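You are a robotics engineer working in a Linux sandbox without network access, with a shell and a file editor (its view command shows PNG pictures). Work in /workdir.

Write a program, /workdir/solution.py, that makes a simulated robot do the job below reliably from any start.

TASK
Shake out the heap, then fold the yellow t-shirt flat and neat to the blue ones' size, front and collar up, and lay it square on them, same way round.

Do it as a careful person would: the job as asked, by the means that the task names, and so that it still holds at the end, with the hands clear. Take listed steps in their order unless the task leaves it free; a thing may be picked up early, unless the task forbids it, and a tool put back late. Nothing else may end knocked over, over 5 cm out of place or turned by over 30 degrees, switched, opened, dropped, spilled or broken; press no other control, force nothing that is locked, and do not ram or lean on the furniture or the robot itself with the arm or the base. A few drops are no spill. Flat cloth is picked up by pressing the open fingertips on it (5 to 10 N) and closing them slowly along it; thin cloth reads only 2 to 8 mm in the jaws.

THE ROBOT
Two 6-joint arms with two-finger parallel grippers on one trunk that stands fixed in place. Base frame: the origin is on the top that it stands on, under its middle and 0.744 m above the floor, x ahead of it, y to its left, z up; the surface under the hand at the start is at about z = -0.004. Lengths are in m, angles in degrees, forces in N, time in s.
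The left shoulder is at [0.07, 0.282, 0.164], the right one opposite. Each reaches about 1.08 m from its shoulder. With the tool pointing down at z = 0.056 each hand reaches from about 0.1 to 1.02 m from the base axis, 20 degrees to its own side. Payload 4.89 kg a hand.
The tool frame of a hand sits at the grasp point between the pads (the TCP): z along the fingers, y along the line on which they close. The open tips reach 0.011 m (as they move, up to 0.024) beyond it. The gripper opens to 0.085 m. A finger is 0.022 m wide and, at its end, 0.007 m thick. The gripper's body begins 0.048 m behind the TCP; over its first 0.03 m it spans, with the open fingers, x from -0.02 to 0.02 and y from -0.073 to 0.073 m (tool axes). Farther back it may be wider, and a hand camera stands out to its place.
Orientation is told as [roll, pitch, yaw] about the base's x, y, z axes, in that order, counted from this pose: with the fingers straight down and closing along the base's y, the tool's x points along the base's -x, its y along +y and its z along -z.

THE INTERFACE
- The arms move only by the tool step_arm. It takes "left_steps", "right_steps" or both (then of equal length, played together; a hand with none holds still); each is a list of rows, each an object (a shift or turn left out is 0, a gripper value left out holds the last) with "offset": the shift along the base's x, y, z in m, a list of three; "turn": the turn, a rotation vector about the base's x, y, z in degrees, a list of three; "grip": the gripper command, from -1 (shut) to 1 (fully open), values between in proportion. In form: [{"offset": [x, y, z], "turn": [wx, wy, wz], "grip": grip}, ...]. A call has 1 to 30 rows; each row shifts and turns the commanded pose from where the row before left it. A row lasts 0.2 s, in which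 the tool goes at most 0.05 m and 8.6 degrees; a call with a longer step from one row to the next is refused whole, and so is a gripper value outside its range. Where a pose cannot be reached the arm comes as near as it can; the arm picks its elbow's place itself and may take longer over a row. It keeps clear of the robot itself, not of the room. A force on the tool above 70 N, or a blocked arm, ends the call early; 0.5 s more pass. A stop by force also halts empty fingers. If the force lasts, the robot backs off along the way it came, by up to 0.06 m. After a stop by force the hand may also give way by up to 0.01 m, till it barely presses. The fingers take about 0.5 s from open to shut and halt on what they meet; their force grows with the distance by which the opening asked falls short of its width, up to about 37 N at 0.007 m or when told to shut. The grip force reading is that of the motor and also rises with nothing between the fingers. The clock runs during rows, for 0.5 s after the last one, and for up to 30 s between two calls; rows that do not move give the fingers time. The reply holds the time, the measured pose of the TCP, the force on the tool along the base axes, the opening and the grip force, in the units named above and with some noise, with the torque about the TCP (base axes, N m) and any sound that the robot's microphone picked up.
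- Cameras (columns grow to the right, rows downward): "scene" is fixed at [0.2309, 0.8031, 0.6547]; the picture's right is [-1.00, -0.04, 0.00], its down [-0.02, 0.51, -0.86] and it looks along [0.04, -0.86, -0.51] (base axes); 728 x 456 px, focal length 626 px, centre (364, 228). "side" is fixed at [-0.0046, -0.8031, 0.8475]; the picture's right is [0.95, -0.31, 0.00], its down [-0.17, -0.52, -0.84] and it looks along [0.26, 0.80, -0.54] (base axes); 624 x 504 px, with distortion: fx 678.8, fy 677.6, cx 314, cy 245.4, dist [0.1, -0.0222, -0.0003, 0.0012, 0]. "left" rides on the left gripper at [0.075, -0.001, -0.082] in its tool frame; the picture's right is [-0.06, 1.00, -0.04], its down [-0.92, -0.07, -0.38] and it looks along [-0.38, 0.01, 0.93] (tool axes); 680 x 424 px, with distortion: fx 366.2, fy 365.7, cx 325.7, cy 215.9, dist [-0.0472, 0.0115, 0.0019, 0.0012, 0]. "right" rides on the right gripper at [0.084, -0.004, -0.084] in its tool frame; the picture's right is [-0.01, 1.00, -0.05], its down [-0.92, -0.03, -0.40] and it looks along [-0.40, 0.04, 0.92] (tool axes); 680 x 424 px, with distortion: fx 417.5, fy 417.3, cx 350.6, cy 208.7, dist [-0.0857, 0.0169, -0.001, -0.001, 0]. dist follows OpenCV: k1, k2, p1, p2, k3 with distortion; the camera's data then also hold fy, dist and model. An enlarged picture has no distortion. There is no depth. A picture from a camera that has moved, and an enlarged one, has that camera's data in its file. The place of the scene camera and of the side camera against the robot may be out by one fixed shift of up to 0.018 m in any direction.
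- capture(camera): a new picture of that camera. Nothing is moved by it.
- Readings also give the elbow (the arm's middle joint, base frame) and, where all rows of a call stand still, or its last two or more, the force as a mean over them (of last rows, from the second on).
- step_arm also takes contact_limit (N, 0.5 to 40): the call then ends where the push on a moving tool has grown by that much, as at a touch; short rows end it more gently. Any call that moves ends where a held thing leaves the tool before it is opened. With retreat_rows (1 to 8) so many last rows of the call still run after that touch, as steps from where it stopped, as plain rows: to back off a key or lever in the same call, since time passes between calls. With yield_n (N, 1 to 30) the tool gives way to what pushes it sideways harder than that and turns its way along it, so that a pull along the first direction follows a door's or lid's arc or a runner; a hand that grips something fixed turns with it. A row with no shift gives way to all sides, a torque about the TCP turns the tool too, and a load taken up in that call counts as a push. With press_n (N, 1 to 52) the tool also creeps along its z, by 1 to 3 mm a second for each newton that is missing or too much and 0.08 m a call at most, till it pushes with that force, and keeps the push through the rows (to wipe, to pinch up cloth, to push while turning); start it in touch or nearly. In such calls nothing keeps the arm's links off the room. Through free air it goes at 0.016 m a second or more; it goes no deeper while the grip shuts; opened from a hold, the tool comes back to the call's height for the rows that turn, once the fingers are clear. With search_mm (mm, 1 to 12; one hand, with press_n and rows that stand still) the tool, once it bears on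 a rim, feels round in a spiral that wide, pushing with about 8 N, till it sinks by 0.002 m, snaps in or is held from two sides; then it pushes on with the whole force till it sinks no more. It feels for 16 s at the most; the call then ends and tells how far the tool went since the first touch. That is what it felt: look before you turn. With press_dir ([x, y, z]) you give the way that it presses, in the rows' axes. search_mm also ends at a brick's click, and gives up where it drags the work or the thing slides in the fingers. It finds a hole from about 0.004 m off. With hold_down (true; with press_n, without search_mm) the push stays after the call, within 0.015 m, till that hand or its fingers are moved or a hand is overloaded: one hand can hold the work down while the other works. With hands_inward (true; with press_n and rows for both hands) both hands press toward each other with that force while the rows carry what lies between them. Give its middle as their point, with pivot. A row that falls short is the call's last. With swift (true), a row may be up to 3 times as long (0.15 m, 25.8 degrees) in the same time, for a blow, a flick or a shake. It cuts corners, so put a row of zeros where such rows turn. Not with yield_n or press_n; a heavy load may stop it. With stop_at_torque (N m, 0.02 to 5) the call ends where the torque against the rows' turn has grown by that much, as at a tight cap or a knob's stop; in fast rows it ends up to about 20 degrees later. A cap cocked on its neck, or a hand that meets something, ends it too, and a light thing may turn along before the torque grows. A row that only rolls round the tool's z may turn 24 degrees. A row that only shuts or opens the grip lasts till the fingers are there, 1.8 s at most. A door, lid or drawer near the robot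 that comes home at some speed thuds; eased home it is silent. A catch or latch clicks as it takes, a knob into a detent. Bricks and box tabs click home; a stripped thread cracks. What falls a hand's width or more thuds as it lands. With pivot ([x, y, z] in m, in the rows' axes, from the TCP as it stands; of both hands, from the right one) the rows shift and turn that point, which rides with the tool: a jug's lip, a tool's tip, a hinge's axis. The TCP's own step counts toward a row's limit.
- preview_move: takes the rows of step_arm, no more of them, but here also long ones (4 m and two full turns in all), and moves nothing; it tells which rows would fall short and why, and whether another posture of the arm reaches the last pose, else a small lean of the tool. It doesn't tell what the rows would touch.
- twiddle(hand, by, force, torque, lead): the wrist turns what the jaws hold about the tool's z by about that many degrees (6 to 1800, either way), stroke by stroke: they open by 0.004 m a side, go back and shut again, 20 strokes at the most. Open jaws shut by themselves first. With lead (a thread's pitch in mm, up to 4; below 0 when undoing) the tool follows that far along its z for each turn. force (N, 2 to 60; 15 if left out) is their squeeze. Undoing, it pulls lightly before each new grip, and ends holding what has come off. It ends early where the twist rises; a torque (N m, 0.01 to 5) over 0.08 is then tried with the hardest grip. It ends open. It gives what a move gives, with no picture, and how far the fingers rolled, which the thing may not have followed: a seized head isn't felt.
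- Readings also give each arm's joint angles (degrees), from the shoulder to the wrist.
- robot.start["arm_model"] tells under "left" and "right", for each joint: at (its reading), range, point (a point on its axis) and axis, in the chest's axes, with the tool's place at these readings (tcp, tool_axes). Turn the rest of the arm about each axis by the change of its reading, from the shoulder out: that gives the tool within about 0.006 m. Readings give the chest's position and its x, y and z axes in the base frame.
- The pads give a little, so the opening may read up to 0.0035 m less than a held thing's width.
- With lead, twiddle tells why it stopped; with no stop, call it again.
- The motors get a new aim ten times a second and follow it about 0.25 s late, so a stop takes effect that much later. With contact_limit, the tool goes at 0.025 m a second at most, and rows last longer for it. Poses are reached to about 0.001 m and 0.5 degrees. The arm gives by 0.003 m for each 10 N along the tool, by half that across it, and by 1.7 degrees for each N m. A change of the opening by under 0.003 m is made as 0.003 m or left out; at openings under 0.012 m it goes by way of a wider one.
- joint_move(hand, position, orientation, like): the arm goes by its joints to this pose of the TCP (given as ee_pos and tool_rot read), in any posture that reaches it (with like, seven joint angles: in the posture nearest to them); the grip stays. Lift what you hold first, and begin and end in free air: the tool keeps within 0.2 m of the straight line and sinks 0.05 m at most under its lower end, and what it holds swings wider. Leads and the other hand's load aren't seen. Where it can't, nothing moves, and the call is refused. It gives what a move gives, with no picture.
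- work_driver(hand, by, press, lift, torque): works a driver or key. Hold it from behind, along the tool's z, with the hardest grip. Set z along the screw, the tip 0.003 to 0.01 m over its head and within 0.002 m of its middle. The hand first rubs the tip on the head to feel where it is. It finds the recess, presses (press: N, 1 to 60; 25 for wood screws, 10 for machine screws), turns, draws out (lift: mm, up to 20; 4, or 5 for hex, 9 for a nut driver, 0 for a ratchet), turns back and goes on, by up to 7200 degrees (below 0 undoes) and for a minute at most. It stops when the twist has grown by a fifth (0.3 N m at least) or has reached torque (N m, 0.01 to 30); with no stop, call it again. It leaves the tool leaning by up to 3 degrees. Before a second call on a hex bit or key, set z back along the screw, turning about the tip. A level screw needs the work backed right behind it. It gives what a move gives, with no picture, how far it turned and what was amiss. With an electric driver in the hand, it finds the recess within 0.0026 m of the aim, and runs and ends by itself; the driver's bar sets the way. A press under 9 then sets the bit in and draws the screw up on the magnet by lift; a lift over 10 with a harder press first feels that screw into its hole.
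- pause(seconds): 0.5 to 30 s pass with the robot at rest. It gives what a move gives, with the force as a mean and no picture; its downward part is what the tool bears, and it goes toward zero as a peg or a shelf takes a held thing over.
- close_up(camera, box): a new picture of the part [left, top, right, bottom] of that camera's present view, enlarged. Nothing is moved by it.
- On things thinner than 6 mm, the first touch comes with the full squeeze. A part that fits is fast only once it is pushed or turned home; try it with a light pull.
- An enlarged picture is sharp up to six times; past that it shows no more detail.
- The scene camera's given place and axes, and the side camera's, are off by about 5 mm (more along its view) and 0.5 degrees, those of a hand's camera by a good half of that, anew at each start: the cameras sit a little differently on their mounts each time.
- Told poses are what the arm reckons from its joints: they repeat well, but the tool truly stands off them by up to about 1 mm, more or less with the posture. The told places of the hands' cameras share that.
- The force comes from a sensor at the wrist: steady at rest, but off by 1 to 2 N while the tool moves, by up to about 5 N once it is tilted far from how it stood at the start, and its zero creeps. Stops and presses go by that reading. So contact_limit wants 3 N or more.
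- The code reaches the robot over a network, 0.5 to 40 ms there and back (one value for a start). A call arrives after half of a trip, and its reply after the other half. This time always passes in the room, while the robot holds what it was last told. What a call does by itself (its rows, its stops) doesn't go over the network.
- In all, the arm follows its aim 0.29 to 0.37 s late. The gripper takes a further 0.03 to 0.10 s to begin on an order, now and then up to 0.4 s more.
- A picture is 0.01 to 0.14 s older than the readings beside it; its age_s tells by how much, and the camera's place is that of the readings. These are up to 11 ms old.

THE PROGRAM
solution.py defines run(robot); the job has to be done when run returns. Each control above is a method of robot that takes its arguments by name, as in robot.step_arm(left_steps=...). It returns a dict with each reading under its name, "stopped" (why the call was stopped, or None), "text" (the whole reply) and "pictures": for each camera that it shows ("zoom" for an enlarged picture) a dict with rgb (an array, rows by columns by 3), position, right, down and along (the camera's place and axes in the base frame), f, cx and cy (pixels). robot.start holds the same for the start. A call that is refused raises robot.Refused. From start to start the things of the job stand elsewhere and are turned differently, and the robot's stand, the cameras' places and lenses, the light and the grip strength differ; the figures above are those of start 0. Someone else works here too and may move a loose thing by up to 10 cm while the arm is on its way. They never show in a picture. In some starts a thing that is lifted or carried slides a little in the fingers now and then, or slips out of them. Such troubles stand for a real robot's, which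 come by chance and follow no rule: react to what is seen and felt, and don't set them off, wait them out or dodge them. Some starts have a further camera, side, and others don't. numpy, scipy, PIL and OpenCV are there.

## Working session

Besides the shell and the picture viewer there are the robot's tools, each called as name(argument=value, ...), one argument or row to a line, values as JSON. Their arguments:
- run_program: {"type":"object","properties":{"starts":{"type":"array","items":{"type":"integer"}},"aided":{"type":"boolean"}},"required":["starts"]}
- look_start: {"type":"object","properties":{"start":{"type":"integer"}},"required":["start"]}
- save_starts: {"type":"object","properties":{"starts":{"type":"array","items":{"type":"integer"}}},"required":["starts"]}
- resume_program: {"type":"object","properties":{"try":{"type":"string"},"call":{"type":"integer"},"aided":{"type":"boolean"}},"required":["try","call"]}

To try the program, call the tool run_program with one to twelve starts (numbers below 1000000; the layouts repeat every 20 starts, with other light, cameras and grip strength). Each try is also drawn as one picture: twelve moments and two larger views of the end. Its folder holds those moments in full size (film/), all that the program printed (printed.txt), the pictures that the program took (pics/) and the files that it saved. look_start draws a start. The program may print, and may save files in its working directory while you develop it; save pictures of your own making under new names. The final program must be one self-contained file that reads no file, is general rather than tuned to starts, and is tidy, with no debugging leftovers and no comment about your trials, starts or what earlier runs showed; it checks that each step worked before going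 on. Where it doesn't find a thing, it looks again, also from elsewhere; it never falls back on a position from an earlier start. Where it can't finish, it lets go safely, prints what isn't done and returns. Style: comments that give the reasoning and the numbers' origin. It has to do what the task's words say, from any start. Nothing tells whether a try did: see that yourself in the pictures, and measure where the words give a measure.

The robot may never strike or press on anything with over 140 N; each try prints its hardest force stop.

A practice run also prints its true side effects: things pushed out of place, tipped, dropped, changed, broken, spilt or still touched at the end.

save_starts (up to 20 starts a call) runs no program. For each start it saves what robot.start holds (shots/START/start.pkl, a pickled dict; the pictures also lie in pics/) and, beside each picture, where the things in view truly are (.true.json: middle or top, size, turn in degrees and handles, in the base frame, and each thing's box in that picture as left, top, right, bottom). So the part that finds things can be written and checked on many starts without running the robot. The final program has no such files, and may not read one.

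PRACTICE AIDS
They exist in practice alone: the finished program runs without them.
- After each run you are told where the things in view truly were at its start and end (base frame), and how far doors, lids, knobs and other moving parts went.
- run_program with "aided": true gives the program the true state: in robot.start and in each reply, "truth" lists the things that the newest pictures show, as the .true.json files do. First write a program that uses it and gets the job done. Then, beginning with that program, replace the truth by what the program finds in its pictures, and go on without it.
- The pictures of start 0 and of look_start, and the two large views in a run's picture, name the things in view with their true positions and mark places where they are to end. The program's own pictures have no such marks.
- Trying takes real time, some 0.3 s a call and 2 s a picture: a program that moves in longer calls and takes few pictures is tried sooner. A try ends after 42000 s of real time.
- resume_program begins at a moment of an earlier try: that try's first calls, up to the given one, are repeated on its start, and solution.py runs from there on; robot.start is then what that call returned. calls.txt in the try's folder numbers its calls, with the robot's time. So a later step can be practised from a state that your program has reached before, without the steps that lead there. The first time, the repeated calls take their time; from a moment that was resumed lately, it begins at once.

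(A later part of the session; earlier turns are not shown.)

```bash
cd /workdir && cat src/50_motion.py src/55_plan.py src/57_look.py
```

```text
# ---------------------------------------------------------------------------- moving
# Both hands' poses go together as a "stance", an array of 2 by 6, left first.
PLAIN_ROW = (0.048, 8.3)  # m and degrees a row, just inside step_arm's limits
TRAVEL_ROW = (0.1, 20.0)  # in swift calls
CARRY_ROW = (0.085, 16.0)
LAY_ROW = (0.06, 12.0)
FOLD_ROW = (0.042, 12.0)


def grip_for(opening):
    return float(np.clip(2 * opening / FULL_OPEN - 1, -1, 1))


def blend(stances, row=PLAIN_ROW):
    """The stances after each row on the straight ways from one given stance to the next."""
    out = []
    for a, b in zip(stances[:-1], stances[1:]):
        change = np.asarray(b) - a
        rows = max(np.linalg.norm(change[..., :3], axis=-1).max() / row[0],
                   np.linalg.norm(change[..., 3:], axis=-1).max() * 1.15 / row[1])
        count = max(1, math.ceil(rows - 1e-6))
        out += [a + change * k / count for k in range(1, count + 1)]
    return np.array(out)


def by_hand(stances):
    return {hand: np.asarray(stances)[..., i, :] for i, hand in enumerate(HANDS)}


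class Arms:
    """Drives both arms and keeps track of the stance that they were told to take."""

    def __init__(self, robot):
        self.robot, self.reading = robot, robot.start
        self.stance = self.measured()

    def measured(self):
        stance = []
        for hand in HANDS:
            turned = Rotation.from_euler("xyz", self.reading[hand + "_tool_rot"], degrees=True)
            wrist = turned.apply(UP)
            lean = unit(wrist[:2]) * math.degrees(math.acos(min(1.0, wrist[2])))
            upright = Rotation.from_rotvec([lean[1], -lean[0], 0], degrees=True) * turned
            joints = self.reading[hand + "_joint angles"]
            yaw = SIDE[hand] * (joints[-1] - joints[0])  # roughly; this tells which full turn is meant
            yaw += wrap(upright.as_rotvec(degrees=True)[2] - yaw)
            stance.append([*self.reading[hand + "_ee_pos"], yaw, *lean])
        return np.array(stance)

    def upward_forces(self):
        return np.array([self.reading[hand + "_ft_force"][2] for hand in HANDS], float)

    def opening(self, hand):
        return self.reading[hand + "_opening"]

    def rows(self, stances):
        rows = {}
        for hand, path in by_hand([self.stance, *stances]).items():
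            axes = tool_axes(path)
            turns = Rotation.from_matrix(axes[1:] @ axes[:-1].transpose(0, 2, 1)).as_rotvec(degrees=True)
            rows[hand + "_steps"] = [{"offset": offset.tolist(), "turn": turn.tolist()}
                                     for offset, turn in zip(np.diff(path[:, :3], axis=0), turns)]
        return rows

    def play(self, stances, openings=None, hands=HANDS, retries=2, **options):
        """One row for each stance. Raises Failed if the arms are stopped or keep falling short."""
        for first in range(0, len(stances), 30):
            part = np.array(stances[first:first + 30])
            rows = self.rows(part)
            for hand, opening in (openings or {}).items():
                for row, width in zip(rows[hand + "_steps"], np.atleast_1d(opening)[first:]):
                    row["grip"] = grip_for(width)
            try:
                self.reading = self.robot.step_arm(**{h + "_steps": rows[h + "_steps"] for h in hands}, **options)
            except self.robot.Refused as refusal:
                raise Failed(f"a move was refused: {refusal}") from refusal
            stopped, short = self.reading["stopped"], "out of reach" in self.reading["text"]
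            self.stance = self.measured() if stopped or short else part[-1]
            if short and retries and not stopped:
                # In a long row one hand may run up on the place that the other is just leaving.
                reached = first + np.abs((part - self.stance) * [1, 1, 1, 0.005, 0.005, 0.005]).sum((1, 2)).argmin()
                rest = blend([self.stance, *stances[min(reached + 1, len(stances) - 1):]], (0.02, 5.0))
                self.play(rest, {h: np.ravel(o)[-1] for h, o in (openings or {}).items()}, hands, retries - 1, **options)
            elif short or (stopped and "contact_limit" not in options):
                raise Failed(stopped or "a pose was out of reach")
            if stopped or short:
                return


def find_route(room, start, goal, floor):
    """Stances that lead from start to goal clear of everything. A hand that changes its place
    crosses over with its TCP at the height floor or above, if it has room to rise."""
    travels = np.abs(goal - start)[:, [0, 1, 3]].max(1) > 0.005
    needed = min(0.004, room.clearance(by_hand([start, goal])).min() - 0.002)

    def free(a, b):
        return room.is_free([a, b], needed)

    def raised(stance):
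        high = np.array(stance)
        high[travels, 2] = np.maximum(high[travels, 2], floor)
        return high

    # Two trees of ways grow at random from both ends until a straight move joins them.
    trees = [[[raised(end) if free(end, raised(end)) else end]] for end in (start, goal)]
    way = [trees[0][0][0], trees[1][0][0]]
    way = way if free(*way) else None
    for attempt in range(1500):
        if way:
            break
        tree, other_tree = trees[attempt % 2], trees[1 - attempt % 2]
        branch = tree[RANDOM.integers(len(tree)) * (RANDOM.random() < 0.7)]
        shift = (other_tree[0][0] - branch[-1]) * RANDOM.choice([0, 0, 0.3, 0.6, 1], (2, 1))
        shift += RANDOM.normal(size=(2, 6)) * [0.1, 0.1, 0.1, 20, 6, 6] * min(1, attempt / 60) * RANDOM.random((2, 1))
        stance = branch[-1] + shift
        stance[:, 2] = np.maximum(stance[:, 2], floor)
        if free(branch[-1], stance):
            tree.append(branch + [stance])
            nearest = sorted(other_tree, key=lambda other: len(blend([stance, other[-1]])))[:2]
            way = next((tree[-1] + other[::-1] for other in [other_tree[0], *nearest] if free(stance, other[-1])), None)
            way = way and way[::-1 if attempt % 2 else 1]
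    if not way:
        raise Failed("the arms have no free way to their next place")
    route, i = [start, way[0]], 0
    while i < len(way) - 1:
        i = next(j for j in range(len(way) - 1, i, -1) if j == i + 1 or free(way[i], way[j]))
        route.append(way[i])
    return [start] + [b for a, b in zip(route, route[1:] + [goal]) if np.abs(b - a).max() > 1e-6]


# ---------------------------------------------------------------------------- planning a move with cloth
# A "track" lists the poses of one pair of fingertips during a move: open on the cloth, shut, along
# the way, where they let go, and where they have stroked the cloth flat. The planner picks the hand
# for each track, which way round it grips, and the lean at each step that is nearest to the track's
# and keeps the arms clear. It adds a pose drawn back from the cloth at both ends.
LEANS = np.array([lean for lean in itertools.product((0, -10, 10, -19, 19, -31, 31, -45, 45, -60, 60), repeat=2)
                  if math.hypot(*lean) <= 60], float)  # sideways, and toward the outer finger
# With this much more yaw, leaning toward a finger turns the hand just about the rim that it holds.
LEAN_YAWS = -2 * np.degrees(np.arctan(np.tan(np.radians(LEANS) / 2).prod(1)))
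LEAN_CHANGES = ((LEANS[:, None] - LEANS) ** 2).sum(-1) / 40 ** 2
# Hands that are close together keep their sideways lean, or they would fan out the layers they hold.
ROLL_CHANGES = np.abs(LEANS[:, None, 0] - LEANS[:, 0]) / 3
# Both fingertips have to be near the table to pinch, so the hand may hardly lean along its jaws:
# least of all inward, which lifts the outer finger over the lowest layers of cloth.
PINCH_COSTS = np.where((LEANS[:, 1] >= -10) & (LEANS[:, 1] < 20) & (np.abs(LEANS[:, 0]) < 35),
                       np.maximum(LEANS[:, 1] / 10, -LEANS[:, 1] / 4) ** 2 + (LEANS[:, 0] / 22) ** 4, np.inf)
MARGIN = 0.006  # kept at a track's poses, so that the ways between them are clear too
SHUT_REACH = tip_reach(0.0)
RELEASE = 0.022  # the opening that frees the cloth without disturbing it
Plan = collections.namedtuple("Plan", "cost hands stances")
# For each lean: a step's own cost, the least cost from there to the track's end, poses and balls.
Step = collections.namedtuple("Step", "costs to_go poses balls")


def from_tips(tips, openings=0.0):
    """TCP poses that bring the fingertips, with their lowest corner, to these poses."""
    poses = np.array(tips, float)
    axes = tool_axes(poses)
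    poses[..., :3] -= SHUT_REACH * axes[..., 2]
    poses[..., 2] += 0.011 * np.abs(axes[..., 2, 0]) + (0.007 + openings / 2) * np.abs(axes[..., 2, 1])
    return poses


def steps_of(room, hand, track, turn, pinches, opening, changes):
    """The Steps of a track with the grip turned so far, or None if one of them can't be taken."""
    openings = np.full(len(track) + 1 + pinches, opening)
    openings[:2] += 2 * np.linalg.norm(track[1, :2] - track[0, :2]) * pinches
    openings[-2:] = RELEASE
    track = np.vstack([track[:int(pinches)], track, track[-1:]])
    tips = np.tile(track, (len(LEANS), 1, 1))
    tips[..., 3] += turn + LEAN_YAWS[:, None]
    sideways = direction(track[:, 3])
    tips[..., 4:] = LEANS[:, None, :1] * sideways + LEANS[:, None, 1:] * perp(sideways)
    misses = ((tips[..., 4:] - track[:, 4:]) ** 2).sum(-1) / 30 ** 2
    poses = from_tips(tips, openings)
    for end in (0, -1) if pinches else (-1,):
        poses[:, end, :3] += 0.02 * UP - 0.03 * tool_axes(poses[:, end])[..., 2]
    balls, gaps = room.arm_clearance(hand, poses.reshape(-1, 6))
    balls, costs = balls.reshape(*misses.shape, -1, 3), np.where(gaps.reshape(misses.shape) >= MARGIN, misses, np.inf)
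    costs[:, 0] += PINCH_COSTS if pinches else 0
    steps = []
    # The lean stays the same from coming down to shutting, and from letting go to drawing back.
    for part in np.split(np.arange(len(track)), range(3 if pinches else 1, len(track) - 2))[::-1]:
        own, later = costs[:, part].sum(1), (changes + steps[0].to_go).min(1) if steps else 0.0
        steps.insert(0, Step(own, own + later, poses[:, part], balls[:, part]))
    return steps if np.isfinite(steps[0].to_go.min()) else None


def pair_up(room, left_steps, right_steps, changes, limit):
    """Cheap leans that keep the arms apart, found step by step: (cost, stances), or None."""
    total, stances, before = 0.0, [], None
    for left, right in zip(left_steps, right_steps):
        so_far = total + (changes[before[0]][:, None] + changes[before[1]] if before else 0 * changes)
        costs = so_far + left.to_go[:, None] + right.to_go
        order = np.argsort(costs, axis=None)[:(costs < limit).sum()]

        def apart():
            for batch in np.split(order, [1, 40, 250, 800]):
                i, j = np.unravel_index(batch, costs.shape)
                clear = arms_gap(left.balls[i], right.balls[j]).min(1) >= MARGIN
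                yield from list(zip(i[clear], j[clear]))[:16:2]

        for before in apart():
            part = np.stack([left.poses[before[0]], right.poses[before[1]]], 1)
            if not stances or room.is_free([stances[-1], part[0]]):
                break
        else:
            return None
        total = so_far[before] + left.costs[before[0]] + right.costs[before[1]]
        stances += list(part)
    return total, np.array(stances)


def resting_poses(room, hand, now):
    """Where an idle hand may wait, the nearest first."""
    poses = np.array([pose(BASE[hand][:2] + radius * direction(a), z, a) for radius in (0.3, 0.4, 0.5)
                      for a in range(-90, 91, 20) for z in (0.25, 0.4, 0.55)])
    poses = np.vstack([poses, now]) if now[2] > 0.15 else poses
    poses = poses[room.arm_clearance(hand, poses)[1] >= MARGIN]
    return poses[np.argsort(np.linalg.norm(poses[:, :3] - now[:3], axis=1))]


def with_idle_hand(room, hand, poses, stance, gap=0.08):
    """Stances for one hand's poses, with the other hand waiting well out of the way; or None."""
    idle = OTHER[hand]
    way = blend([poses[0], *poses], (0.05, 15.0))
    balls = arm_balls(hand, way)[0]
    for rest in resting_poses(room, idle, by_hand(stance)[idle]):
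        rest_balls = arm_balls(idle, rest)[0]
        over_cloth = np.linalg.norm(rest_balls[0, FRONT, None, :2] - way[:, :2], axis=-1).min() < 0.2
        if not over_cloth and arms_gap(balls, rest_balls).min() >= MARGIN and \
                ball_gap(balls, BALL_RADII, rest_balls[:, FRONT], BALL_RADII[FRONT] + gap).min() >= 0:
            return np.array([[p if h == hand else rest for h in HANDS] for p in poses])
    return None


def plan_tracks(room, tracks, stance, holders=None, limit=np.inf, opening=0.0):
    """The cheapest Plan under the limit, or None. The tracks begin with a pinch, unless the holders
    grip the cloth already, or the fingers keep an opening."""
    best, tracks, pinches = None, np.array(tracks), not (holders or opening)
    # No finger may come down on the pile or the robot's feet. Within 3.5 cm, their links may nudge the pile.
    fingers = np.concatenate([2 * tracks[:, :1] - tracks[:, 1:2], tracks], 1)
    gaps = np.where(fingers[..., 2] < room.table_z + PILE_HEIGHT, sample(room.space, fingers[..., :2]), np.inf)
    if gaps[:, :3].min() < 0.012:
        return None
    crowding = (max(0.035 - gaps.min(), 0) / 0.01) ** 2
    limit -= crowding
    changes = LEAN_CHANGES + ROLL_CHANGES * (0 < np.linalg.norm(tracks[0, 1, :2] - tracks[-1, 1, :2]) < 0.2)
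    for hands in [holders] if holders else itertools.permutations(HANDS, len(tracks)):
        ways = {}
        for hand, track in zip(hands, tracks):
            if holders:
                turns = [180.0 * round((by_hand(stance)[hand][3] - track[0, 3]) / 180)]
            else:
                middle = 180.0 * math.floor((heading(track[0, :2] - BASE[hand][:2]) - track[:, 3].mean()) / 180)
                turns = [middle, middle + 180] if all(ways.values()) else []
            ways[hand] = list(filter(None, (steps_of(room, hand, track, turn, pinches, opening, changes) for turn in turns)))
        for chosen in itertools.product(*(ways[hand] for hand in HANDS if hand in ways)):
            cost = sum(steps[0].to_go.min() for steps in chosen)
            if cost >= limit:
                continue
            if len(chosen) == 2:
                cost, stances = pair_up(room, *chosen, changes, limit) or (np.inf, None)
            else:
                poses = np.vstack([step.poses[step.to_go.argmin()] for step in chosen[0]])
                stances = with_idle_hand(room, hands[0], poses, stance)
            if stances is not None and (len(chosen) == 2 or room.is_free(stances)):
                best, limit = Plan(cost + crowding, tuple(hands), stances), cost
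    return best


def plan_near(room, tracks, stance):
    """A Plan for the tracks, or else for tracks up to 8 mm beside them. They take the cloth just
    as far, by another spot."""
    for distance in np.linspace(0, 0.008, 25):
        shifted = np.array(tracks)
        shifted[..., :2] += distance * direction(shifted[..., 3] + RANDOM.uniform(0, 360, (len(tracks), 1)))
        plan = plan_tracks(room, shifted, stance)
        if plan:
            return plan
    raise Failed("the hands can't reach the shirt where it lies")


# ---------------------------------------------------------------------------- where to look from

class HandCamera:
    """Foresees a hand camera's view from one of its pictures and the hand's pose at that time."""

    def __init__(self, picture, then):
        self.picture = picture
        self.place = (picture["position"] - then[:3]) @ tool_axes(then)
        self.axes = {name: picture[name] @ tool_axes(then) for name in ("right", "down", "along")}

    def at(self, tool):
        axes = tool_axes(tool)
        return dict(self.picture, position=tool[:3] + axes @ self.place,
                    **{name: axes @ axis for name, axis in self.axes.items()})

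    def aimed(self, eyes, target, yaws):
        """The hand's poses that put the camera at these places. The fingers cover the picture's
        lower corners, so the target goes a little above its middle."""
        middle = unit(self.axes["along"] - 0.1 * self.axes["down"])
        poses = np.zeros((len(eyes), 6))
        poses[:, 3] = yaws
        for _ in range(6):
            poses[:, 4:] -= perp(np.degrees(np.cross(tool_axes(poses) @ middle, unit(target - eyes))))
        poses[:, :3] = eyes - tool_axes(poses) @ self.place
        return poses


def plan_look(room, cameras, stance, area):
    """The hand and the stance that show the most of a polygon on the table, from nearly above."""
    rim = rim_points(area)[0]
    points = np.c_[rim, np.zeros(len(rim))]
    target = (points.min(0) + points.max(0)) / 2
    shifts = np.arange(-0.2, 0.21, 0.1)
    choices = np.array(list(itertools.product(shifts, shifts, (0.48, 0.56, 0.64, 0.72, 0.8), range(-150, 151, 30))))
    eyes, options = target + choices[:, :3], []
    # A second look from where a camera stands already would only repeat the mistakes of the first.
    present = [cameras[hand].at(now)["position"] for hand, now in by_hand(stance).items()]
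    repeats = np.linalg.norm((eyes[:, None] - present) * [1, 1, 0.45], axis=-1).min(1) < 0.12
    for hand, camera in cameras.items():
        poses = camera.aimed(eyes, target, choices[:, 3])
        change = poses - by_hand(stance)[hand]
        costs = (np.linalg.norm(choices[:, :2], axis=1) + 0.6 * choices[:, 2] + repeats
                 + 0.15 * np.linalg.norm(change[:, :2], axis=1) + np.abs(change[:, 3]) / 900)
        options += [(costs[i], hand, poses[i]) for i in np.flatnonzero(room.arm_clearance(hand, poses)[1] > 0.015)]
    best = (np.inf, None, None)
    for cost, hand, tool in sorted(options, key=lambda option: option[0])[:500]:
        if cost >= best[0]:
            break
        picture = cameras[hand].at(tool)
        pixels = project(picture, points).astype(np.float32)[None]

        def total(hidden):
            return cost + 20 * (1 - cv2.remap(np.uint8(~hidden), pixels, None, cv2.INTER_NEAREST).mean())

        if total(hidden_by_fingers(picture, tool)) < best[0]:
            stances = with_idle_hand(room, hand, [tool], stance, 0.15)
            if stances is not None:
                option = (total(hidden_by_robot(picture, hand, by_hand(stances[0]))), hand, stances[0])
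                best = min(best, option, key=lambda one: one[0])
    return best[1:]


def plan_half_turn(room, camera, hand, stance, xy):
    """Two stances that turn a camera half round on a spot nearly above xy; or None."""
    shifts = np.arange(-0.15, 0.16, 0.05)
    choices = np.array(list(itertools.product(shifts, shifts, [0.0], range(-240, 61, 30))))
    targets = np.append(xy, 0) + choices[:, :3]
    pairs = np.stack([camera.aimed(targets + 0.54 * UP, targets, choices[:, 3] + turn) for turn in (0, 180)], 1)
    free = (room.arm_clearance(hand, pairs.reshape(-1, 6))[1] > 0.015).reshape(-1, 2).all(1)
    order = np.argsort(np.linalg.norm(choices[:, :2], axis=1) + np.abs(choices[:, 3] + 90) / 900)
    options = (with_idle_hand(room, hand, pair, stance) for pair in pairs[order[free[order]]])
    return next((stances for stances in options if stances is not None), None)
```

```bash
cd /workdir && cat src/60_hands.py src/65_tracks.py
```

```text
# ---------------------------------------------------------------------------- handling cloth

def backed_off(stance, hands, back, up=0.0):
    """The stance with these hands drawn back along their fingers, and raised."""
    stance = np.array(stance)
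    for i in map(HANDS.index, hands):
        stance[i, :3] += up * UP - back * tool_axes(stance[i])[:, 2]
    return stance


class Hands(Arms):
    """The moves that all steps are made of."""

    room = None

    def travel(self, goal, floor=0.16, openings=None):
        route = find_route(self.room, self.stance, goal, self.room.table_z + floor)
        # Swift rows cut corners, so each corner is given twice, which makes a row of rest.
        self.play(blend([route[0], *np.repeat(route[1:-1], 2, 0), route[-1]], TRAVEL_ROW), openings, swift=True)

    def follow(self, stances, row=PLAIN_ROW, openings=None):
        swift = {"swift": True} if row[0] > PLAIN_ROW[0] or row[1] > PLAIN_ROW[1] else {}
        self.play(blend([self.stance, *stances], row), openings, **swift)

    def holds_cloth(self, hand, thickness=0.0005):
        return thickness < self.opening(hand) < 0.018

    def pinch(self, plan, floor=0.11, thickness=0.0005):
        """The inner finger holds the cloth still while the outer one sweeps its rim up. For that
        the hand moves inward by half of what the fingers close. Tells whether each hand has caught
        that thickness of cloth; if not, they have let go again."""
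        above, at, shut = plan.stances[:3].copy()
        wide = {hand: 2 * np.linalg.norm(by_hand(shut - at)[hand][:2]) + 0.004 for hand in plan.hands}
        self.travel(above, floor, wide)
        unloaded = self.upward_forces()
        # The tips should press with 5 N at least, and the arm gives by 0.3 mm for each newton.
        for heights in ((0.022, 0.007, 0.0), [0.0], [0.0]):
            self.follow([backed_off(at, plan.hands, 0.0, up) for up in heights])
            lacking = np.clip(5 + unloaded - self.upward_forces(), 0, 5) * np.isin(HANDS, plan.hands)
            at[:, 2], shut[:, 2] = at[:, 2] - 0.0003 * lacking, shut[:, 2] - 0.0003 * lacking
            if lacking.max() < 3:
                break
        # The last squeeze drives cloth under the fingertips, so the hand eases off the table for it.
        shares, rises = np.array([0.25, 0.5, 0.75, 1.0, 1.0]), (0, 0, 0, 0.002, 0.004)
        self.play([backed_off(at + (shut - at) * share, plan.hands, 0.0, up) for share, up in zip(shares, rises)],
                  {hand: wide[hand] * (1 - shares) for hand in plan.hands})
        if all(self.holds_cloth(hand, thickness) for hand in plan.hands):
            return True
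        self.play([backed_off(shut + (at - shut) * share, plan.hands, 0.0, 0.004) for share in shares[:-1]],
                  {hand: wide[hand] * shares for hand in plan.hands})
        self.follow([above])
        return False

    def finish(self, plan, first, row, opening=RELEASE):
        """Follows the plan from this stance on, lets go, strokes the cloth flat and draws back."""
        self.follow(plan.stances[first:-2], row)
        self.follow(plan.stances[-3:], (0.025, 8.0), {hand: [max(RELEASE, opening / 2), opening] for hand in plan.hands})

    def stroke(self, track):
        """Brushes the fingertips along a track, if a hand can get there."""
        plan = plan_tracks(self.room, [track], self.stance, opening=RELEASE)
        if plan:
            self.travel(plan.stances[0], 0.09, {plan.hands[0]: RELEASE})
            self.follow(plan.stances[1:], (0.03, 8.0))

    def shake(self):
        """Jerks the hands down and up, so that what clings together falls apart."""
        top = self.stance
        low = backed_off(top, filter(self.holds_cloth, HANDS), 0.0, -0.07)
        if self.room.is_free([top, low]):
            self.play([low, top] * 3, swift=True)

    def pull_taut(self):
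        """Moves the hands apart until the cloth pulls, and gives the width at which it hangs straight."""
        def tips():
            return self.stance[:, :3] + SHUT_REACH * tool_axes(self.stance)[..., 2]

        apart = np.outer([1, -1], pose(unit(tips()[0] - tips()[1]), 0))
        way = self.stance + np.arange(1, 9)[:, None, None] * 0.005 * apart
        way = way[np.minimum.accumulate(self.room.clearance(by_hand(way))) > 0]
        self.play(way, contact_limit=3.0)
        return np.linalg.norm(tips()[0] - tips()[1]) - 0.015 * bool(self.reading["stopped"])

    def let_go(self):
        """Sets down whatever is held, right where the hands are, and draws them back from it."""
        holders = np.array([self.holds_cloth(hand) for hand in HANDS])
        for height in (0.08, 0.16, 0.3) if holders.any() else ():
            low = self.stance.copy()
            low[holders & (low[:, 2] > height), 2] = height
            if self.room.is_free([self.stance, low]):
                self.follow([low])
                break
        shut = [hand for hand in HANDS if self.opening(hand) < 0.018]
        if shut:
            self.play([self.stance], {hand: 2 * RELEASE for hand in shut})
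        down = [hand for hand, now in by_hand(self.stance).items() if now[2] < 0.1]
        if down:
            self.follow([backed_off(self.stance, down, 0.04, 0.03)])


# ---------------------------------------------------------------------------- the fingertips' tracks
# A Hold is a place on the cloth's rim, the direction out of the cloth there, how much cloth goes
# into the jaws, and how high over the table it lies.
Hold = collections.namedtuple("Hold", "rim out bite height", defaults=[0.0])
BITE = 0.028  # leaves over a centimetre between the pads even if the rim is misjudged by as much
FOLD_BITE = 0.036
BULGE = 0.008  # how far the round of a side fold stands out beyond its line
TAPER = 0.007  # each side goes in this much farther at the hem, which flares out when the shirt is lifted
OVERLAP = 0.018  # the hem is laid so far beyond the collar; lifting the shirt rolls it back under it


def held_point(hold):
    return hold.rim - (hold.bite - 0.002) * hold.out


def pinch_poses(hold, table_z):
    """Open with the outer finger 2 cm off the cloth, then shut. 2 mm under the top make 5 to 10 N."""
    yaw, opening, top = heading(hold.out) - 90, hold.bite + 0.02, table_z + hold.height
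    return [pose(held_point(hold) + (opening / 2 - 0.002) * hold.out, top - 0.002, yaw),
            pose(held_point(hold), top - 0.001, yaw)]


def fold_track(hold, point, inward, table_z, thickness, beneath=0.0):
    """Carries the rim in a low arc over a fold of this thickness that is to run through point, and onto
    what lies beneath. The fingers lean over so that the cloth in them falls the right way."""
    radius = (point - held_point(hold)) @ inward
    foot = held_point(hold) + radius * inward
    track = pinch_poses(hold, table_z)
    landing = 1 - 0.6 * thickness / radius  # the round of the fold takes up some cloth
    for ahead, up, lean in ((-0.6, 0.55, 0), (0.1, 0.75, 15), (0.7 * landing, 0.4, 35), (landing, 0, 45)):
        track.append(pose(foot + ahead * radius * inward, table_z + thickness + up * radius, track[0][3], lean * inward))
    track[-1][2] += beneath
    return np.array(track + [track[-1] + pose(0.7 * hold.bite * inward, 0.003)])


def carrying_tracks(holds, table_z, ahead=None, stops=(), width=None):
    """Pinches at the holds, lifts them and carries them like a bar. On the way to the first stop it
    turns until the first hold is on the left of ahead; one hand alone turns its jaws that way.
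    A stop gives the bar's middle, its height over the table, and how far the hands lean ahead."""
    points = np.array([held_point(hold) for hold in holds])
    start, offsets = points.mean(0), points - points.mean(0)
    way = [(start - 0.04 * np.mean([hold.out for hold in holds], 0), 0.15, 0.0, np.zeros(2))]
    if stops:
        if len(holds) == 2:
            turn = wrap(heading(perp(ahead)) - heading(offsets[0]))
        else:
            turn = wrap(heading(ahead) - heading(holds[0].out), 180)
        way += [(start + share * (stops[0][0] - start), stops[0][1], share * turn, np.zeros(2)) for share in (0.33, 0.67)]
        way += [(middle, height, turn, lean * ahead) for middle, height, lean in stops]
    return np.array([pinch_poses(hold, table_z)
                     + [pose(placed(offset, middle, direction(turn)), table_z + height, heading(hold.out) - 90 + turn, lean)
                        for middle, height, turn, lean in way]
                     for hold, offset in zip(holds, offsets if width is None else unit(offsets) * width / 2)])


def laying_tracks(holds, hanging, end, ahead, table_z, width=None):
    """Lets the shirt hang free, then lays it down along a slope of 45 degrees that ends at end.
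    The slope is 3 cm longer than the shirt, which draws out the end that touches first."""
    top, start = hanging + 0.05, end - (hanging + 0.03) * ahead
    stops = [(start, top, 0), ((start + end) / 2, top / 2, 15), (end, 0.012, 30), (end + 0.7 * BITE * ahead, 0.01, 30)]
    return carrying_tracks(holds, table_z, ahead, stops, width)


def side_fold_tracks(shirt, side, width, table_z, beneath, mask=None):
    """Folds one side in by its hem and by the outermost point of its sleeve. Without a mask, the
    shirt is taken to lie just as its outline does; that serves to foresee the move."""
    out = side * perp(shirt.down)
    hem, sleeve = on_shirt(shirt, np.array([HEM - [0.02, 0], CUFF]) * [1, side])
    if mask is not None:
        rim = outline(mask)
        hem, sleeve = rim_near(mask, hem, out), rim_near(mask, rim[rim @ out > (rim @ out).max() - 0.012].mean(0), out)
    line = shirt.neck + (width / 2 - BULGE) * out
    return [fold_track(Hold(hem, out, BITE), line - TAPER * out, -out, table_z, 0.014),
            fold_track(Hold(sleeve, out, BITE), line, -out, table_z, 0.014, beneath)]


def cuff_track(shirt, side, width, top, tuck):
    """Strokes over a cuff that is turned back by tuck, on a sleeve that is folded in. The fingers rise
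    toward the end, so that they leave the cuff behind."""
    out = side * perp(shirt.down)
    bend = on_shirt(shirt, [CUFF[0], 0]) + (width - 2 * BULGE - CUFF[1] * shirt.size + tuck) * out
    return [pose(bend + before * out, top + up, heading(out))
            for before, up in ((tuck + 0.015, 0.045), (tuck + 0.015, 0), (0.025, 0), (-0.035, 0.016))]


def end_holds(parcel, inset, bite, mask):
    """Holds inside both corners of the end away from the collar, equally far from the middle."""
    ends = placed([[-parcel.length / 2, side * (parcel.width / 2 - inset)] for side in (1, -1)], parcel.middle, parcel.up)
    rims = ends if mask is None else [rim_near(mask, end, -parcel.up) for end in ends]
    return [Hold(rim, -parcel.up, np.clip(bite + (end - rim) @ parcel.up, 0.02, 0.06)) for rim, end in zip(rims, ends)]


def half_fold_tracks(strip, table_z, mask=None):
    """Folds the hem up to the collar, along the line through the middles of the strip's two halves."""
    if mask is not None:
        upper = (MAP_XY[mask] - strip.middle) @ strip.up > 0
        top, bottom = MAP_XY[mask][upper].mean(0, float), MAP_XY[mask][~upper].mean(0, float)
        up = unit(top - bottom)
        strip = strip._replace(middle=top + (strip.middle - top) @ up * up, up=up)
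    line = strip.middle + (OVERLAP / 2 + 0.006) * strip.up  # the round takes up 12 mm of cloth
    return [fold_track(hold, line, strip.up, table_z, 0.022) for hold in end_holds(strip, 0.018 + TAPER, BITE, mask)]


def stacking_tracks(parcel, pile, table_z, mask=None):
    """Lifts the folded shirt by its fold and lays it down the other way up. The collar and the hem
    hang a little down the pile's side and are drawn up over its edge as the hands swing away from
    there, which keeps the shirt taut."""
    holds, ahead = end_holds(parcel, 0.021, FOLD_BITE, mask), -pile.up
    hanging, edge = parcel.length - FOLD_BITE, pile.middle - parcel.length / 2 * ahead
    stops = [(edge - 0.03 * ahead, PILE_HEIGHT + hanging + 0.04, 0)]
    for angle, short, lean in ((-3, 0.015, 0), (30, 0.015, 15), (60, 0.007, 10), (85, -0.002, 0)):
        up, forward = (hanging - short) * direction(angle)
        stops.append((edge + forward * ahead, PILE_HEIGHT + up, lean))
    stops.append((stops[-1][0] + 0.7 * FOLD_BITE * ahead, PILE_HEIGHT + 0.012, 0))
    return carrying_tracks(holds, table_z, ahead, stops)
```

```bash
cd /workdir && cat src/67_places.py src/70_eyes.py
```

```text
# ---------------------------------------------------------------------------- where to lay the shirt
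# The free table is hardly larger than the shirt, and both hands can work close together only in
# some directions. So the shirt is always laid where the moves that follow are possible.
Place = collections.namedtuple("Place", "cost origin along")
LINE_LENGTH = 0.49  # the shirt's diagonal, less the bite: so far it hangs down from one corner
WORK_MIDDLE = np.array([0.38, 0.05])  # both hands reach there equally well
IMPOSSIBLE = 90.0  # the cost of a move without a plan; easy ones cost under 10


def rank_places(room, stance, footprint, moves, rounds=1, spread=15.0):
    """The Places for a footprint whose costs lie within spread of the best, in order. moves(origin, along)
    lists the tracks of the moves that are to follow. They are planned for the roomiest places of each
    direction, and in further rounds for places near the best ones."""
    rim = rim_points(np.array(footprint))[0][::2]
    middle = rim.mean(0)

    def crowding(centres, turn):
        gaps = sample(room.space, centres[..., None, :] + placed(rim - middle, 0, direction(turn))).min(-1)
        return (np.maximum(0.05 - gaps, 0) / 0.02) ** 2 + 3 * np.linalg.norm(centres - WORK_MIDDLE, axis=-1)

    def cost_of(spot, bound):
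        cost, along = crowding(spot[:2], spot[2]), direction(spot[2])
        for tracks in moves(placed(-middle, spot[:2], along), along):
            plan = cost < bound and plan_tracks(room, tracks, stance, limit=min(IMPOSSIBLE, bound - cost))
            cost += plan.cost if plan else IMPOSSIBLE
        return cost

    centres = MAP_XY[::20, ::20][room.space[::20, ::20] > 0.08].astype(float)
    roomiest = np.stack([np.insert(centres[np.argsort(crowding(centres, turn))], 2, turn, 1) for turn in range(0, 360, 15)], 1)
    spots, fresh, costs = roomiest[0], np.zeros((0, 3)), []
    scatter = np.array([0.025, 0.025, 7.0])  # about how closely the shirt can be laid
    for done in range(1, rounds + 1):
        spots = np.vstack([spots, roomiest[done % len(roomiest)], fresh])
        for spot in spots[len(costs):]:
            costs.append(cost_of(spot, min(costs, default=np.inf) + spread))
        # A place is only as good as its neighbours, since the shirt may land on any of them.
        near = np.exp(-((wrap(spots[:, None] - spots) / scatter) ** 2).sum(-1))
        means = near @ np.minimum(costs, min(costs) + IMPOSSIBLE) / near.sum(1)
        if means.min() < 6 * done:  # the harder the best place is, the longer the search goes on
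            break
        fresh = spots[np.argsort(means)[np.arange(24) ** 2 // 40]]
        fresh += scatter * RANDOM.normal(size=fresh.shape) * RANDOM.uniform(0.3, 1.2, (24, 1))
    return [Place(means[i], placed(-middle, spots[i, :2], direction(spots[i, 2])), direction(spots[i, 2]))
            for i in np.argsort(means) if costs[i] < min(costs) + spread]


def line_places(room, stance, pile):
    """For the shirt drawn out from one corner, which comes to lie at the origin."""
    def moves(origin, along):
        ends = [Hold(origin + 0.02 * along, along, BITE), Hold(origin - 0.46 * along, -along, BITE)]
        return [carrying_tracks(ends, room.table_z)]

    return rank_places(room, stance, [[0.06, 0], [-0.25, 0.09], [-0.52, 0.04], [-0.52, -0.04], [-0.25, -0.09]], moves)


def spread_places(room, stance, pile):
    """For the shirt laid down by two far corners, with the origin between them. Its hem or its
    shoulders come to lie at the other side; they are taken next."""
    def moves(origin, along):
        pairs = [[(-0.31, -0.14), (-0.31, 0.14)], [(-0.3, -0.01), (-0.13, 0.21)], [(-0.13, -0.21), (-0.3, 0.01)]]
        return [carrying_tracks([Hold(rim, perp(unit(pair[1] - pair[0])), BITE) for rim in pair], room.table_z)
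                for pair in placed(pairs, origin, along)]

    half = np.array([[0, 0.21], [-0.13, 0.22], [-0.32, 0.15]])
    return rank_places(room, stance, np.vstack([half, half[::-1] * [1, -1]]), moves)


def flat_places(room, stance, pile):
    """For the flat shirt that is to be taken up once more by its hem. Cramped ones will do too."""
    def moves(origin, along):
        return [carrying_tracks([Hold(rim, along, BITE) for rim in placed([HEM, HEM * [1, -1]], origin, along)], room.table_z)]

    return rank_places(room, stance, OUTLINE, moves, spread=60.0)


def strip_of(shirt, width):
    """The Parcel that the flat shirt makes once its sides are folded in."""
    return Parcel(on_shirt(shirt, [HEM[0] / 2, 0]), -shirt.down, HEM[0] * shirt.size, width)


def halved(strip):
    """The Parcel that a strip makes once its hem is folded up. The round of the fold takes 2 mm off."""
    length = (strip.length + OVERLAP) / 2 - 0.002
    return strip._replace(middle=strip.middle + (strip.length / 2 + OVERLAP - length / 2) * strip.up, length=length)


def folding_moves(shirt, pile, table_z, mask=None):
    """The tracks of all moves from the flat shirt to the pile, as they are to be expected."""
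    strip = strip_of(shirt, pile.width)
    return [half_fold_tracks(strip, table_z), stacking_tracks(halved(strip), pile, table_z),
            *(side_fold_tracks(shirt, side, pile.width, table_z, 0.0, mask) for side in (1, -1))]


def folding_places(room, stance, pile):
    """For the flat shirt that is to be folded and stacked from there."""
    def moves(origin, along):
        return folding_moves(Shirt(origin, along, 1.0, None, None), pile, room.table_z)

    return rank_places(room, stance, OUTLINE, moves, 20, 30.0)


# ---------------------------------------------------------------------------- looking round

def hull_of(points, extra):
    """The convex polygon round these points, wider by extra all round."""
    points = cv2.convexHull(np.float32(points)) + extra * direction(np.arange(0, 360, 45))
    return cv2.convexHull(np.float32(points).reshape(-1, 2))[:, 0].astype(float)


class Observer(Hands):
    """Finds the table, the pile and the shirt with the hands' cameras."""

    def __init__(self, robot):
        super().__init__(robot)
        self.first_stance = self.stance
        self.cameras = {h: HandCamera(robot.start["pictures"][h], now) for h, now in by_hand(self.stance).items()}
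        self.camera_errors = {hand: np.zeros(3) for hand in HANDS}  # from the told place to the true one, in tool axes
        self.pile, self.pile_moved = None, False
        self.shirt_area = None  # points that span the place where the shirt should lie now

    def view_from(self, hand, stance, height=0.0):
        self.travel(stance, 0.12, {hand: FULL_OPEN})
        picture, poses = self.robot.capture(camera=hand)["pictures"][hand], by_hand(self.measured())
        place = picture["position"] + tool_axes(poses[hand]) @ self.camera_errors[hand]
        return View(dict(picture, position=place), hand, poses, self.room.table_z + height)

    def look(self, points, height=0.004, extra=0.035):
        """A View of the place that these points span, or None if no camera can be brought over it."""
        hand, stance = plan_look(self.room, self.cameras, self.stance, hull_of(points, extra))
        return hand and self.view_from(hand, stance, height)

    def calibrate(self, hand, xy):
        """A camera's error shifts all that it sees one way, and the other way once it is turned half round."""
        stances = plan_half_turn(self.room, self.cameras[hand], hand, self.stance, xy)
        if stances is not None:
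            one, other = (self.view_from(hand, stance) for stance in stances)
            self.camera_errors[hand] += shift_between(one, other) / 2 @ tool_axes(one.poses[hand])[:2]

    def search(self, what, find, expected, height):
        """Looks where a thing is expected, then over the whole table, until a view shows all of it."""
        areas = [[(x, y - 0.15), (x, y + 0.15), (x + 0.3, y)] for y in (0.0, -0.35, 0.35) for x in (0.03, 0.3)]
        for area in areas if expected is None else [expected] + areas:
            found = []
            while len(found) < 3:
                view = self.look(area, height, 0.035 + 0.015 * len(found))
                mask = view and find(view)
                if mask is None:
                    break
                area = outline(mask)
                if (sample(np.float32(grow(view.seen, -7) | grow(FEET, 20)), area) < 0.5).sum() < 8:
                    return view, mask
                found.append((view, mask))
            if found:
                return max(found, key=lambda sight: sight[1].sum())
        raise Failed(f"{what} is nowhere to be seen")

    def shirt_in(self, view):
        table = self.room.table(0.25) & view.seen
        table &= ~grow(grow(FEET, 6) & (blur(view.colours()[..., 2], 1.0) < 0.3), 3)  # bare metal isn't warm
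        blue = find_blue(view, table)
        # The print on the yellow shirt has some blue too, but no patch of it is 5 cm across.
        pile = blue & (grow(grow(blue, -12), 24) | polygon_mask(corners_of(self.pile, 0.03)))
        self.pile_moved |= area_of(pile & ~polygon_mask(corners_of(self.pile, 0.04))) > 0.001
        return find_shirt(view, table & ~grow(pile, 3), self.room.grain)

    def pile_in(self, view):
        mask = filled(largest_part(find_blue(view, self.room.table(0.3) & view.seen & ~FEET)))
        return mask if area_of(mask) > 0.01 else None  # far more than the blue in the print

    def find_the_shirt(self, height=0.004):
        view, mask = self.search("the yellow shirt", self.shirt_in, self.shirt_area, height)
        self.shirt_area = outline(mask)
        if self.pile_moved:
            self.find_the_pile()
            # As long as the shirt may hide a part of the pile, its new place isn't known for sure.
            self.pile_moved = (mask & polygon_mask(corners_of(self.pile, 0.01))).any()
        return view, mask

    def find_the_pile(self):
        expected = None if self.pile is None else corners_of(self.pile)
        self.pile = fit_pile(*self.search("the blue pile", self.pile_in, expected, PILE_HEIGHT))
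        self.room.space = depth_inside(self.room.table() & ~FEET & ~polygon_mask(corners_of(self.pile)))

    def find_the_table(self):
        """The wall shows in the hands' first pictures. A look into the far left corner confirms it,
        and shows where the table ends on the left."""
        views = [View(self.cameras[hand].picture, hand, by_hand(self.first_stance), 0.0) for hand in HANDS]
        normal, distance, length = find_table_edge(views, np.arange(-50, 50, 0.5))
        if length < 0.1:  # too little of it is in sight, so only the place of the hands is known to be free
            normal, distance = direction(0.0), self.first_stance[:, 0].max() + 0.1
        self.room = Room(normal, distance)
        corner = self.look(placed([[distance, 0.2], [distance, 0.6], [0.3, 0.6]], 0, normal), 0.0)
        views += [corner] if corner else []
        normal, distance, length = find_table_edge(views, np.arange(-50, 50, 0.5))
        if length >= 0.1:
            self.room = Room(normal, distance)
        _, distance, length = find_table_edge(views, [heading(self.room.grain)])
        if length >= 0.05:
            self.room.left_edge = max(self.room.left_edge, distance)

    def touch_the_table(self, shirt_mask):
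        """Feels the table's height, at a bare spot near the shirt."""
        bare = MAP_XY[::10, ::10][np.minimum(self.room.space, -depth_inside(shirt_mask))[::10, ::10] > 0.09]
        for spot in bare[np.argsort(np.linalg.norm(bare - WORK_MIDDLE, axis=1))]:
            hand = "left" if spot[1] > 0 else "right"
            # The stand's height varies by 1 cm, so the tips go from 1.6 cm over its level to as far under it.
            way = [pose(spot, tip_reach(0.04) + z, heading(spot - BASE[hand][:2])) for z in (0.04, 0.016, -0.016)]
            stances = with_idle_hand(self.room, hand, way, self.stance)
            if stances is not None and self.room.is_free(stances[:2], MARGIN):
                self.travel(stances[0], 0.16, {hand: 0.04})
                self.follow(stances[1:2])
                self.play(blend(stances[1:], (0.004, 1.0)), hands=[hand], contact_limit=4.0)
                if self.reading["stopped"]:
                    self.room.table_z = by_hand(self.stance)[hand][2] - tip_reach(0.04)
                    self.follow(stances[:1])
                    return
                self.follow(stances[:1])
        raise Failed("the table's top can't be felt")

    def survey(self):
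        self.find_the_table()
        self.find_the_pile()
        self.touch_the_table(self.find_the_shirt()[1])
        for hand in HANDS:
            self.calibrate(hand, self.shirt_area.mean(0))
```

```bash
cd /workdir && cat src/80_job.py
```

```text
# ---------------------------------------------------------------------------- the job

class Folder(Observer):
    """Each step looks at the shirt, moves it once, and leaves it lying on the table."""

    def __init__(self, robot):
        super().__init__(robot)
        self.ranked, self.ranked_for = {}, None
        self.tried = []  # where the hands have gone for the shirt in vain since it was last lifted
        self.tolerance = 0.016  # for the folded shirt's size and place; it grows with each attempt

    def places(self, ranking):
        """A ranking of places takes some seconds, so it is kept while the pile stays where it is."""
        if self.ranked_for is None or np.linalg.norm(self.ranked_for - self.pile.middle) > 0.02:
            self.ranked, self.ranked_for = {}, self.pile.middle
        if ranking not in self.ranked:
            self.ranked[ranking] = ranking(self.room, self.stance, self.pile)
        return self.ranked[ranking]

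    def best_laying(self, options, hanging, holders=None):
        """Of the options (cost, holds, end, ahead), the one that costs least with its plan."""
        best, bound = (None, None), np.inf
        for option in sorted(options, key=lambda one: one[0])[:80]:
            if option[0] < bound - 1:
                tracks = laying_tracks(option[1], hanging, *option[2:], self.room.table_z)
                plan = plan_tracks(self.room, tracks[:, -4:] if holders else tracks, self.stance, holders, bound - option[0])
                if plan:
                    best, bound = (plan, option[1:]), option[0] + plan.cost
        return best

    def take_up(self, options, hanging, floor):
        """Pinches the shirt for the best of the options; gives that and its plan, or two Nones.
        Where a pinch has missed, it bites deeper the next time; after that, the place is left alone."""
        def tries(hold):
            return sum(np.linalg.norm(hold.rim - rim) < 0.03 for rim in self.tried)

        options = [(cost, [hold._replace(bite=hold.bite + 0.012 * tries(hold)) for hold in holds], end, ahead)
                   for cost, holds, end, ahead in options if max(map(tries, holds)) < 2]
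        plan, option = self.best_laying(options, hanging)
        if plan:
            self.tried += [hold.rim for hold in option[0]]
            if not self.pinch(plan, floor):
                raise Missed
            self.tried = []
        return plan, option

    def shake_and_lay(self, options, hanging, floor=0.11):
        """Takes the shirt up, shakes it and lays it down. Gives the way it was drawn, or None if
        none of the options can be reached."""
        plan, option = self.take_up(options, hanging, floor)
        if plan is None:
            return None
        holds, end, ahead = option
        self.shirt_area = np.vstack([self.shirt_area, end])
        self.follow(plan.stances[3:-4], CARRY_ROW)
        if len(holds) == 2:
            tracks = laying_tracks(holds, hanging, end, ahead, self.room.table_z, self.pull_taut())
            taut = plan_tracks(self.room, tracks[:, -4:], self.stance, plan.hands)
            if taut and self.room.is_free([self.stance, taut.stances[0]]):
                plan = taut
            self.follow(plan.stances[-5:-4])
        self.shake()
        self.finish(plan, -4, LAY_ROW)
        side = 0.24 if len(holds) == 2 else 0.08
        self.shirt_area = placed([[0.02, side], [0.02, -side], [-hanging, side], [-hanging, -side]], end, ahead)
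        return ahead

    def draw_out(self, mask, drawn, bite):
        """Hangs the shirt up by one tip and lays it in a line. What hung lowest, and so lies last,
        is a hem corner or a cuff; that tip is the one to take the next time."""
        tips, pile = tips_of(mask), depth_inside(polygon_mask(corners_of(self.pile)))
        last = min((rim @ drawn for rim, _, _ in tips), default=0.0)
        options = []
        for rim, out, angle in tips:
            on_pile = sample(pile, rim - bite * out)[0] > 0  # then the fingers stay clear of the blue cloth
            holds = [Hold(rim, out, bite, (PILE_HEIGHT + 0.005) * on_pile)]
            options += [(place.cost + angle / 10 + 100 * (rim @ drawn - last) + 20 * on_pile, holds, place.origin, place.along)
                        for place in self.places(line_places)[:8]]
        return self.shake_and_lay(options, LINE_LENGTH, 0.16)

    def spread_by_ends(self, mask, drawn):
        """Stretches the shirt between the two ends of its line. It then hangs flat but for one fold."""
        tips = sorted(tips_of(mask), key=lambda tip: tip[0] @ drawn)
        if np.linalg.norm(tips[0][0] - tips[-1][0]) < 0.43:
            return None
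        holds = [Hold(rim, unit(out + sign * drawn), BITE) for (rim, out, _), sign in ((tips[0], -1), (tips[-1], 1))]
        options = [(place.cost - 2 * perp(place.along) @ unit(pair[0].rim - pair[1].rim), pair, place.origin, place.along)
                   for pair in (holds, holds[::-1]) for place in self.places(spread_places)]
        return self.shake_and_lay(options, 0.32)

    def lay_flat(self, view, mask, shirt, by_hem):
        """Hangs the shirt up by its hem or its shoulders and lays it on its front, if possible
        where it can be folded."""
        sign = 1 if by_hem else -1
        holds = []
        for side in (sign, -sign):  # the first is on the left, seen from the shirt's middle
            across = side * perp(shirt.down)
            if by_hem:
                point = rim_near(mask, on_shirt(shirt, (HEM - [0.035, 0]) * [1, side]), across)
                point, out = point - 0.02 * across + 0.03 * shirt.down, shirt.down
            else:
                point, out = on_shirt(shirt, SHOULDER * [1, side]), unit(0.4 * across - shirt.down)
            holds.append(Hold(rim_near(mask, point, out), out, BITE))
        if front_is_up(view, mask, shirt):
            holds.reverse()
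        held = HEM[0] * shirt.size - BITE if by_hem else SHOULDER[0] + BITE
        hanging = held + 0.01 if by_hem else HEM[0] * shirt.size - held
        final = self.places(folding_places)
        options = [(place.cost, holds, place.origin + held * place.along, sign * place.along) for place in final]
        drawn = self.shake_and_lay(options, hanging)
        if drawn is None:  # turn it as far as possible toward that place
            options = [(place.cost - 30 * face * place.along @ final[0].along, holds[::face],
                        place.origin + held * place.along, sign * place.along)
                       for place in self.places(flat_places) for face in (1, -1)]
            drawn = self.shake_and_lay(options, hanging)
        return drawn

    def ready_to_fold(self, view, mask, shirt, lays):
        return lies_flat(view, mask, shirt, lays) and all(
            plan_tracks(self.room, tracks, self.stance) for tracks in folding_moves(shirt, self.pile, self.room.table_z, mask))

    def shake_out(self):
        """Works the shirt from any state to lying flat on its front; gives its mask and its shape."""
        drawn = self.free_the_hands()  # the way that the shirt was last laid
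        hung, lays = int(drawn.any()), 0  # how often in a row it was laid by one hand, or flat
        hem_first = True  # the two ends take turns, since a twist stays in the end that is held
        for _ in range(20):
            view, mask = self.find_the_shirt()
            shirt, laid = fit_shirt(mask), None
            # A crumpled shirt covers under half of its 0.145 square metres, and its rim follows the
            # outline for less than 0.7 m, by chance.
            known = area_of(mask) > 0.075 and shirt.matched.sum() > 68
            if known and self.ready_to_fold(view, mask, shirt, lays):
                return mask, shirt
            # One that stays narrow is twisted, and has to be hung up by a corner again.
            hopeful = known and lays < (6 if area_of(mask) > 0.12 else 2)
            try:
                for by_hem in (hem_first, not hem_first) if hopeful else ():
                    if worst_gap(shirt, HEM if by_hem else SHOULDER, 0.06) < 0.03:
                        laid = self.lay_flat(view, mask, shirt, by_hem)
                    if laid is not None:
                        hem_first = not by_hem
                        break
                lays = 0 if laid is None else lays + 1
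                if laid is None and hung >= 2:
                    laid = self.spread_by_ends(mask, drawn)
                drawn = self.draw_out(mask, drawn, BITE if drawn.any() else 0.04) if laid is None else laid
                hung = hung + 1 if laid is None else 0
            except Missed:
                continue
            if drawn is None:
                self.tried = []
                raise Failed("no tip of the shirt can be caught")
        raise Failed("the shirt doesn't come to lie flat")

    def free_the_hands(self):
        """If the shirt has slipped from one hand, the other lays it in a line. Else it is set down."""
        holders = [hand for hand in HANDS if self.holds_cloth(hand)]
        now = by_hand(self.stance)[holders[0]] if len(holders) == 1 else None
        if now is not None and now[2] > 0.08:
            hold = Hold(now[:2], direction(now[3] + 90), BITE)
            options = [(place.cost, [hold], place.origin, place.along) for place in self.places(line_places)]
            plan, option = self.best_laying(options, LINE_LENGTH, holders)
            if plan:
                self.travel(plan.stances[0], 0.4)
                self.finish(plan, 1, LAY_ROW)
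                self.shirt_area = np.array([option[1], option[1] - LINE_LENGTH * option[2]])
                return option[2]
        self.let_go()
        return np.zeros(2)

    def pinch_layers(self, tracks_for, mask, thickness):
        """Pinches the shirt, looking again after a miss. The last time, less thickness will do."""
        for least in (thickness, thickness, thickness / 3):
            plan = plan_near(self.room, tracks_for(mask), self.stance)
            if self.pinch(plan, thickness=least):
                return plan
            mask = self.find_the_shirt(0.007)[1]
        raise Failed("the fingers don't catch the cloth")

    def fold_side(self, mask, shirt, side, beneath):
        """A cuff that was turned under lies on top after the fold, and would make a lump. It is stroked
        out just over the layers beneath it; much lower, the fingers would drag the shirt along."""
        table_z, width, tuck = self.room.table_z, self.pile.width, tuck_of(mask, shirt, side)
        plan = self.pinch_layers(functools.partial(side_fold_tracks, shirt, side, width, table_z, beneath), mask, 0.0012)
        self.finish(plan, 3, FOLD_ROW, 0.04)
        if tuck > 0.018:
            self.stroke(cuff_track(shirt, side, width, table_z + beneath + 0.014, tuck))

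    def fold(self, mask, shirt):
        """Both sides go in over the back, then the hem goes up to the collar. Two layers of cloth
        read at least 1.5 mm in the jaws, and four layers 2.1 mm."""
        self.tolerance += 0.002  # so that the shirt gets onto the pile in the end, even if not at its best
        first = max((1, -1), key=functools.partial(tuck_of, mask, shirt))
        self.fold_side(mask, shirt, first, 0.0)
        self.fold_side(self.find_the_shirt(0.007)[1], shirt, -first, 0.009)  # onto the first sleeve
        mask, strip = self.check_fold(strip_of(shirt, self.pile.width), 0.007, finished=False)
        plan = self.pinch_layers(functools.partial(half_fold_tracks, strip, self.room.table_z), mask, 0.0021)
        self.finish(plan, 3, FOLD_ROW)
        return self.check_fold(halved(strip), 0.012, finished=True)

    def check_fold(self, expected, height, finished):
        """The mask and the Parcel of the shirt, if it is folded as expected."""
        def look():
            view, mask = self.find_the_shirt(height)
            return mask, folded_square(view, mask, expected, self.tolerance, finished)

        self.shirt_area = corners_of(expected) + 0.02 * expected.up  # from that side, the hem's shadow shows
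        return self.insist(look, 2)

    def stack(self, mask, parcel):
        """Carries the folded shirt onto the pile. Its eight layers read 5 mm or more in the jaws, which
        open wide at the end so that they spread the fold out again."""
        self.find_the_pile()
        plan = self.pinch_layers(functools.partial(stacking_tracks, parcel, self.pile, self.room.table_z), mask, 0.005)
        self.follow(plan.stances[3:7], FOLD_ROW)
        self.finish(plan, 7, (0.03, 8.3), 0.06)
        self.shirt_area = corners_of(self.pile)

    def insist(self, step, attempts, until=np.inf):
        """Repeats a step that fails, so often at most, and not after that time on the robot's clock."""
        for left in reversed(range(attempts)):
            try:
                return step()
            except Failed as failure:
                if not left or self.reading["time_s"] > until:
                    raise
                print("Trying again:", failure)

    def fold_and_check(self):
        self.insist(lambda: self.stack(*self.fold(*self.shake_out())), 10, 1400)
        tolerance = min(self.tolerance, 0.022)  # the task allows 2.5 cm, and the cameras may be out by 3 mm
        self.insist(lambda: check_on_pile(*self.find_the_shirt(PILE_HEIGHT + 0.02), self.pile, tolerance), 2)

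    def work(self):
        """Once through takes about 200 s. A shirt that lies badly on the pile is only taken off again
        while there is ample time to get it back there."""
        self.insist(self.survey, 3, 300)
        self.insist(self.fold_and_check, 3, 800)


def run(robot):
    folder = Folder(robot)
    try:
        folder.work()
    except Failed as failure:
        print("Not done: the shirt doesn't lie neatly folded on the pile:", failure)
        with contextlib.suppress(Failed):
            folder.let_go()
```

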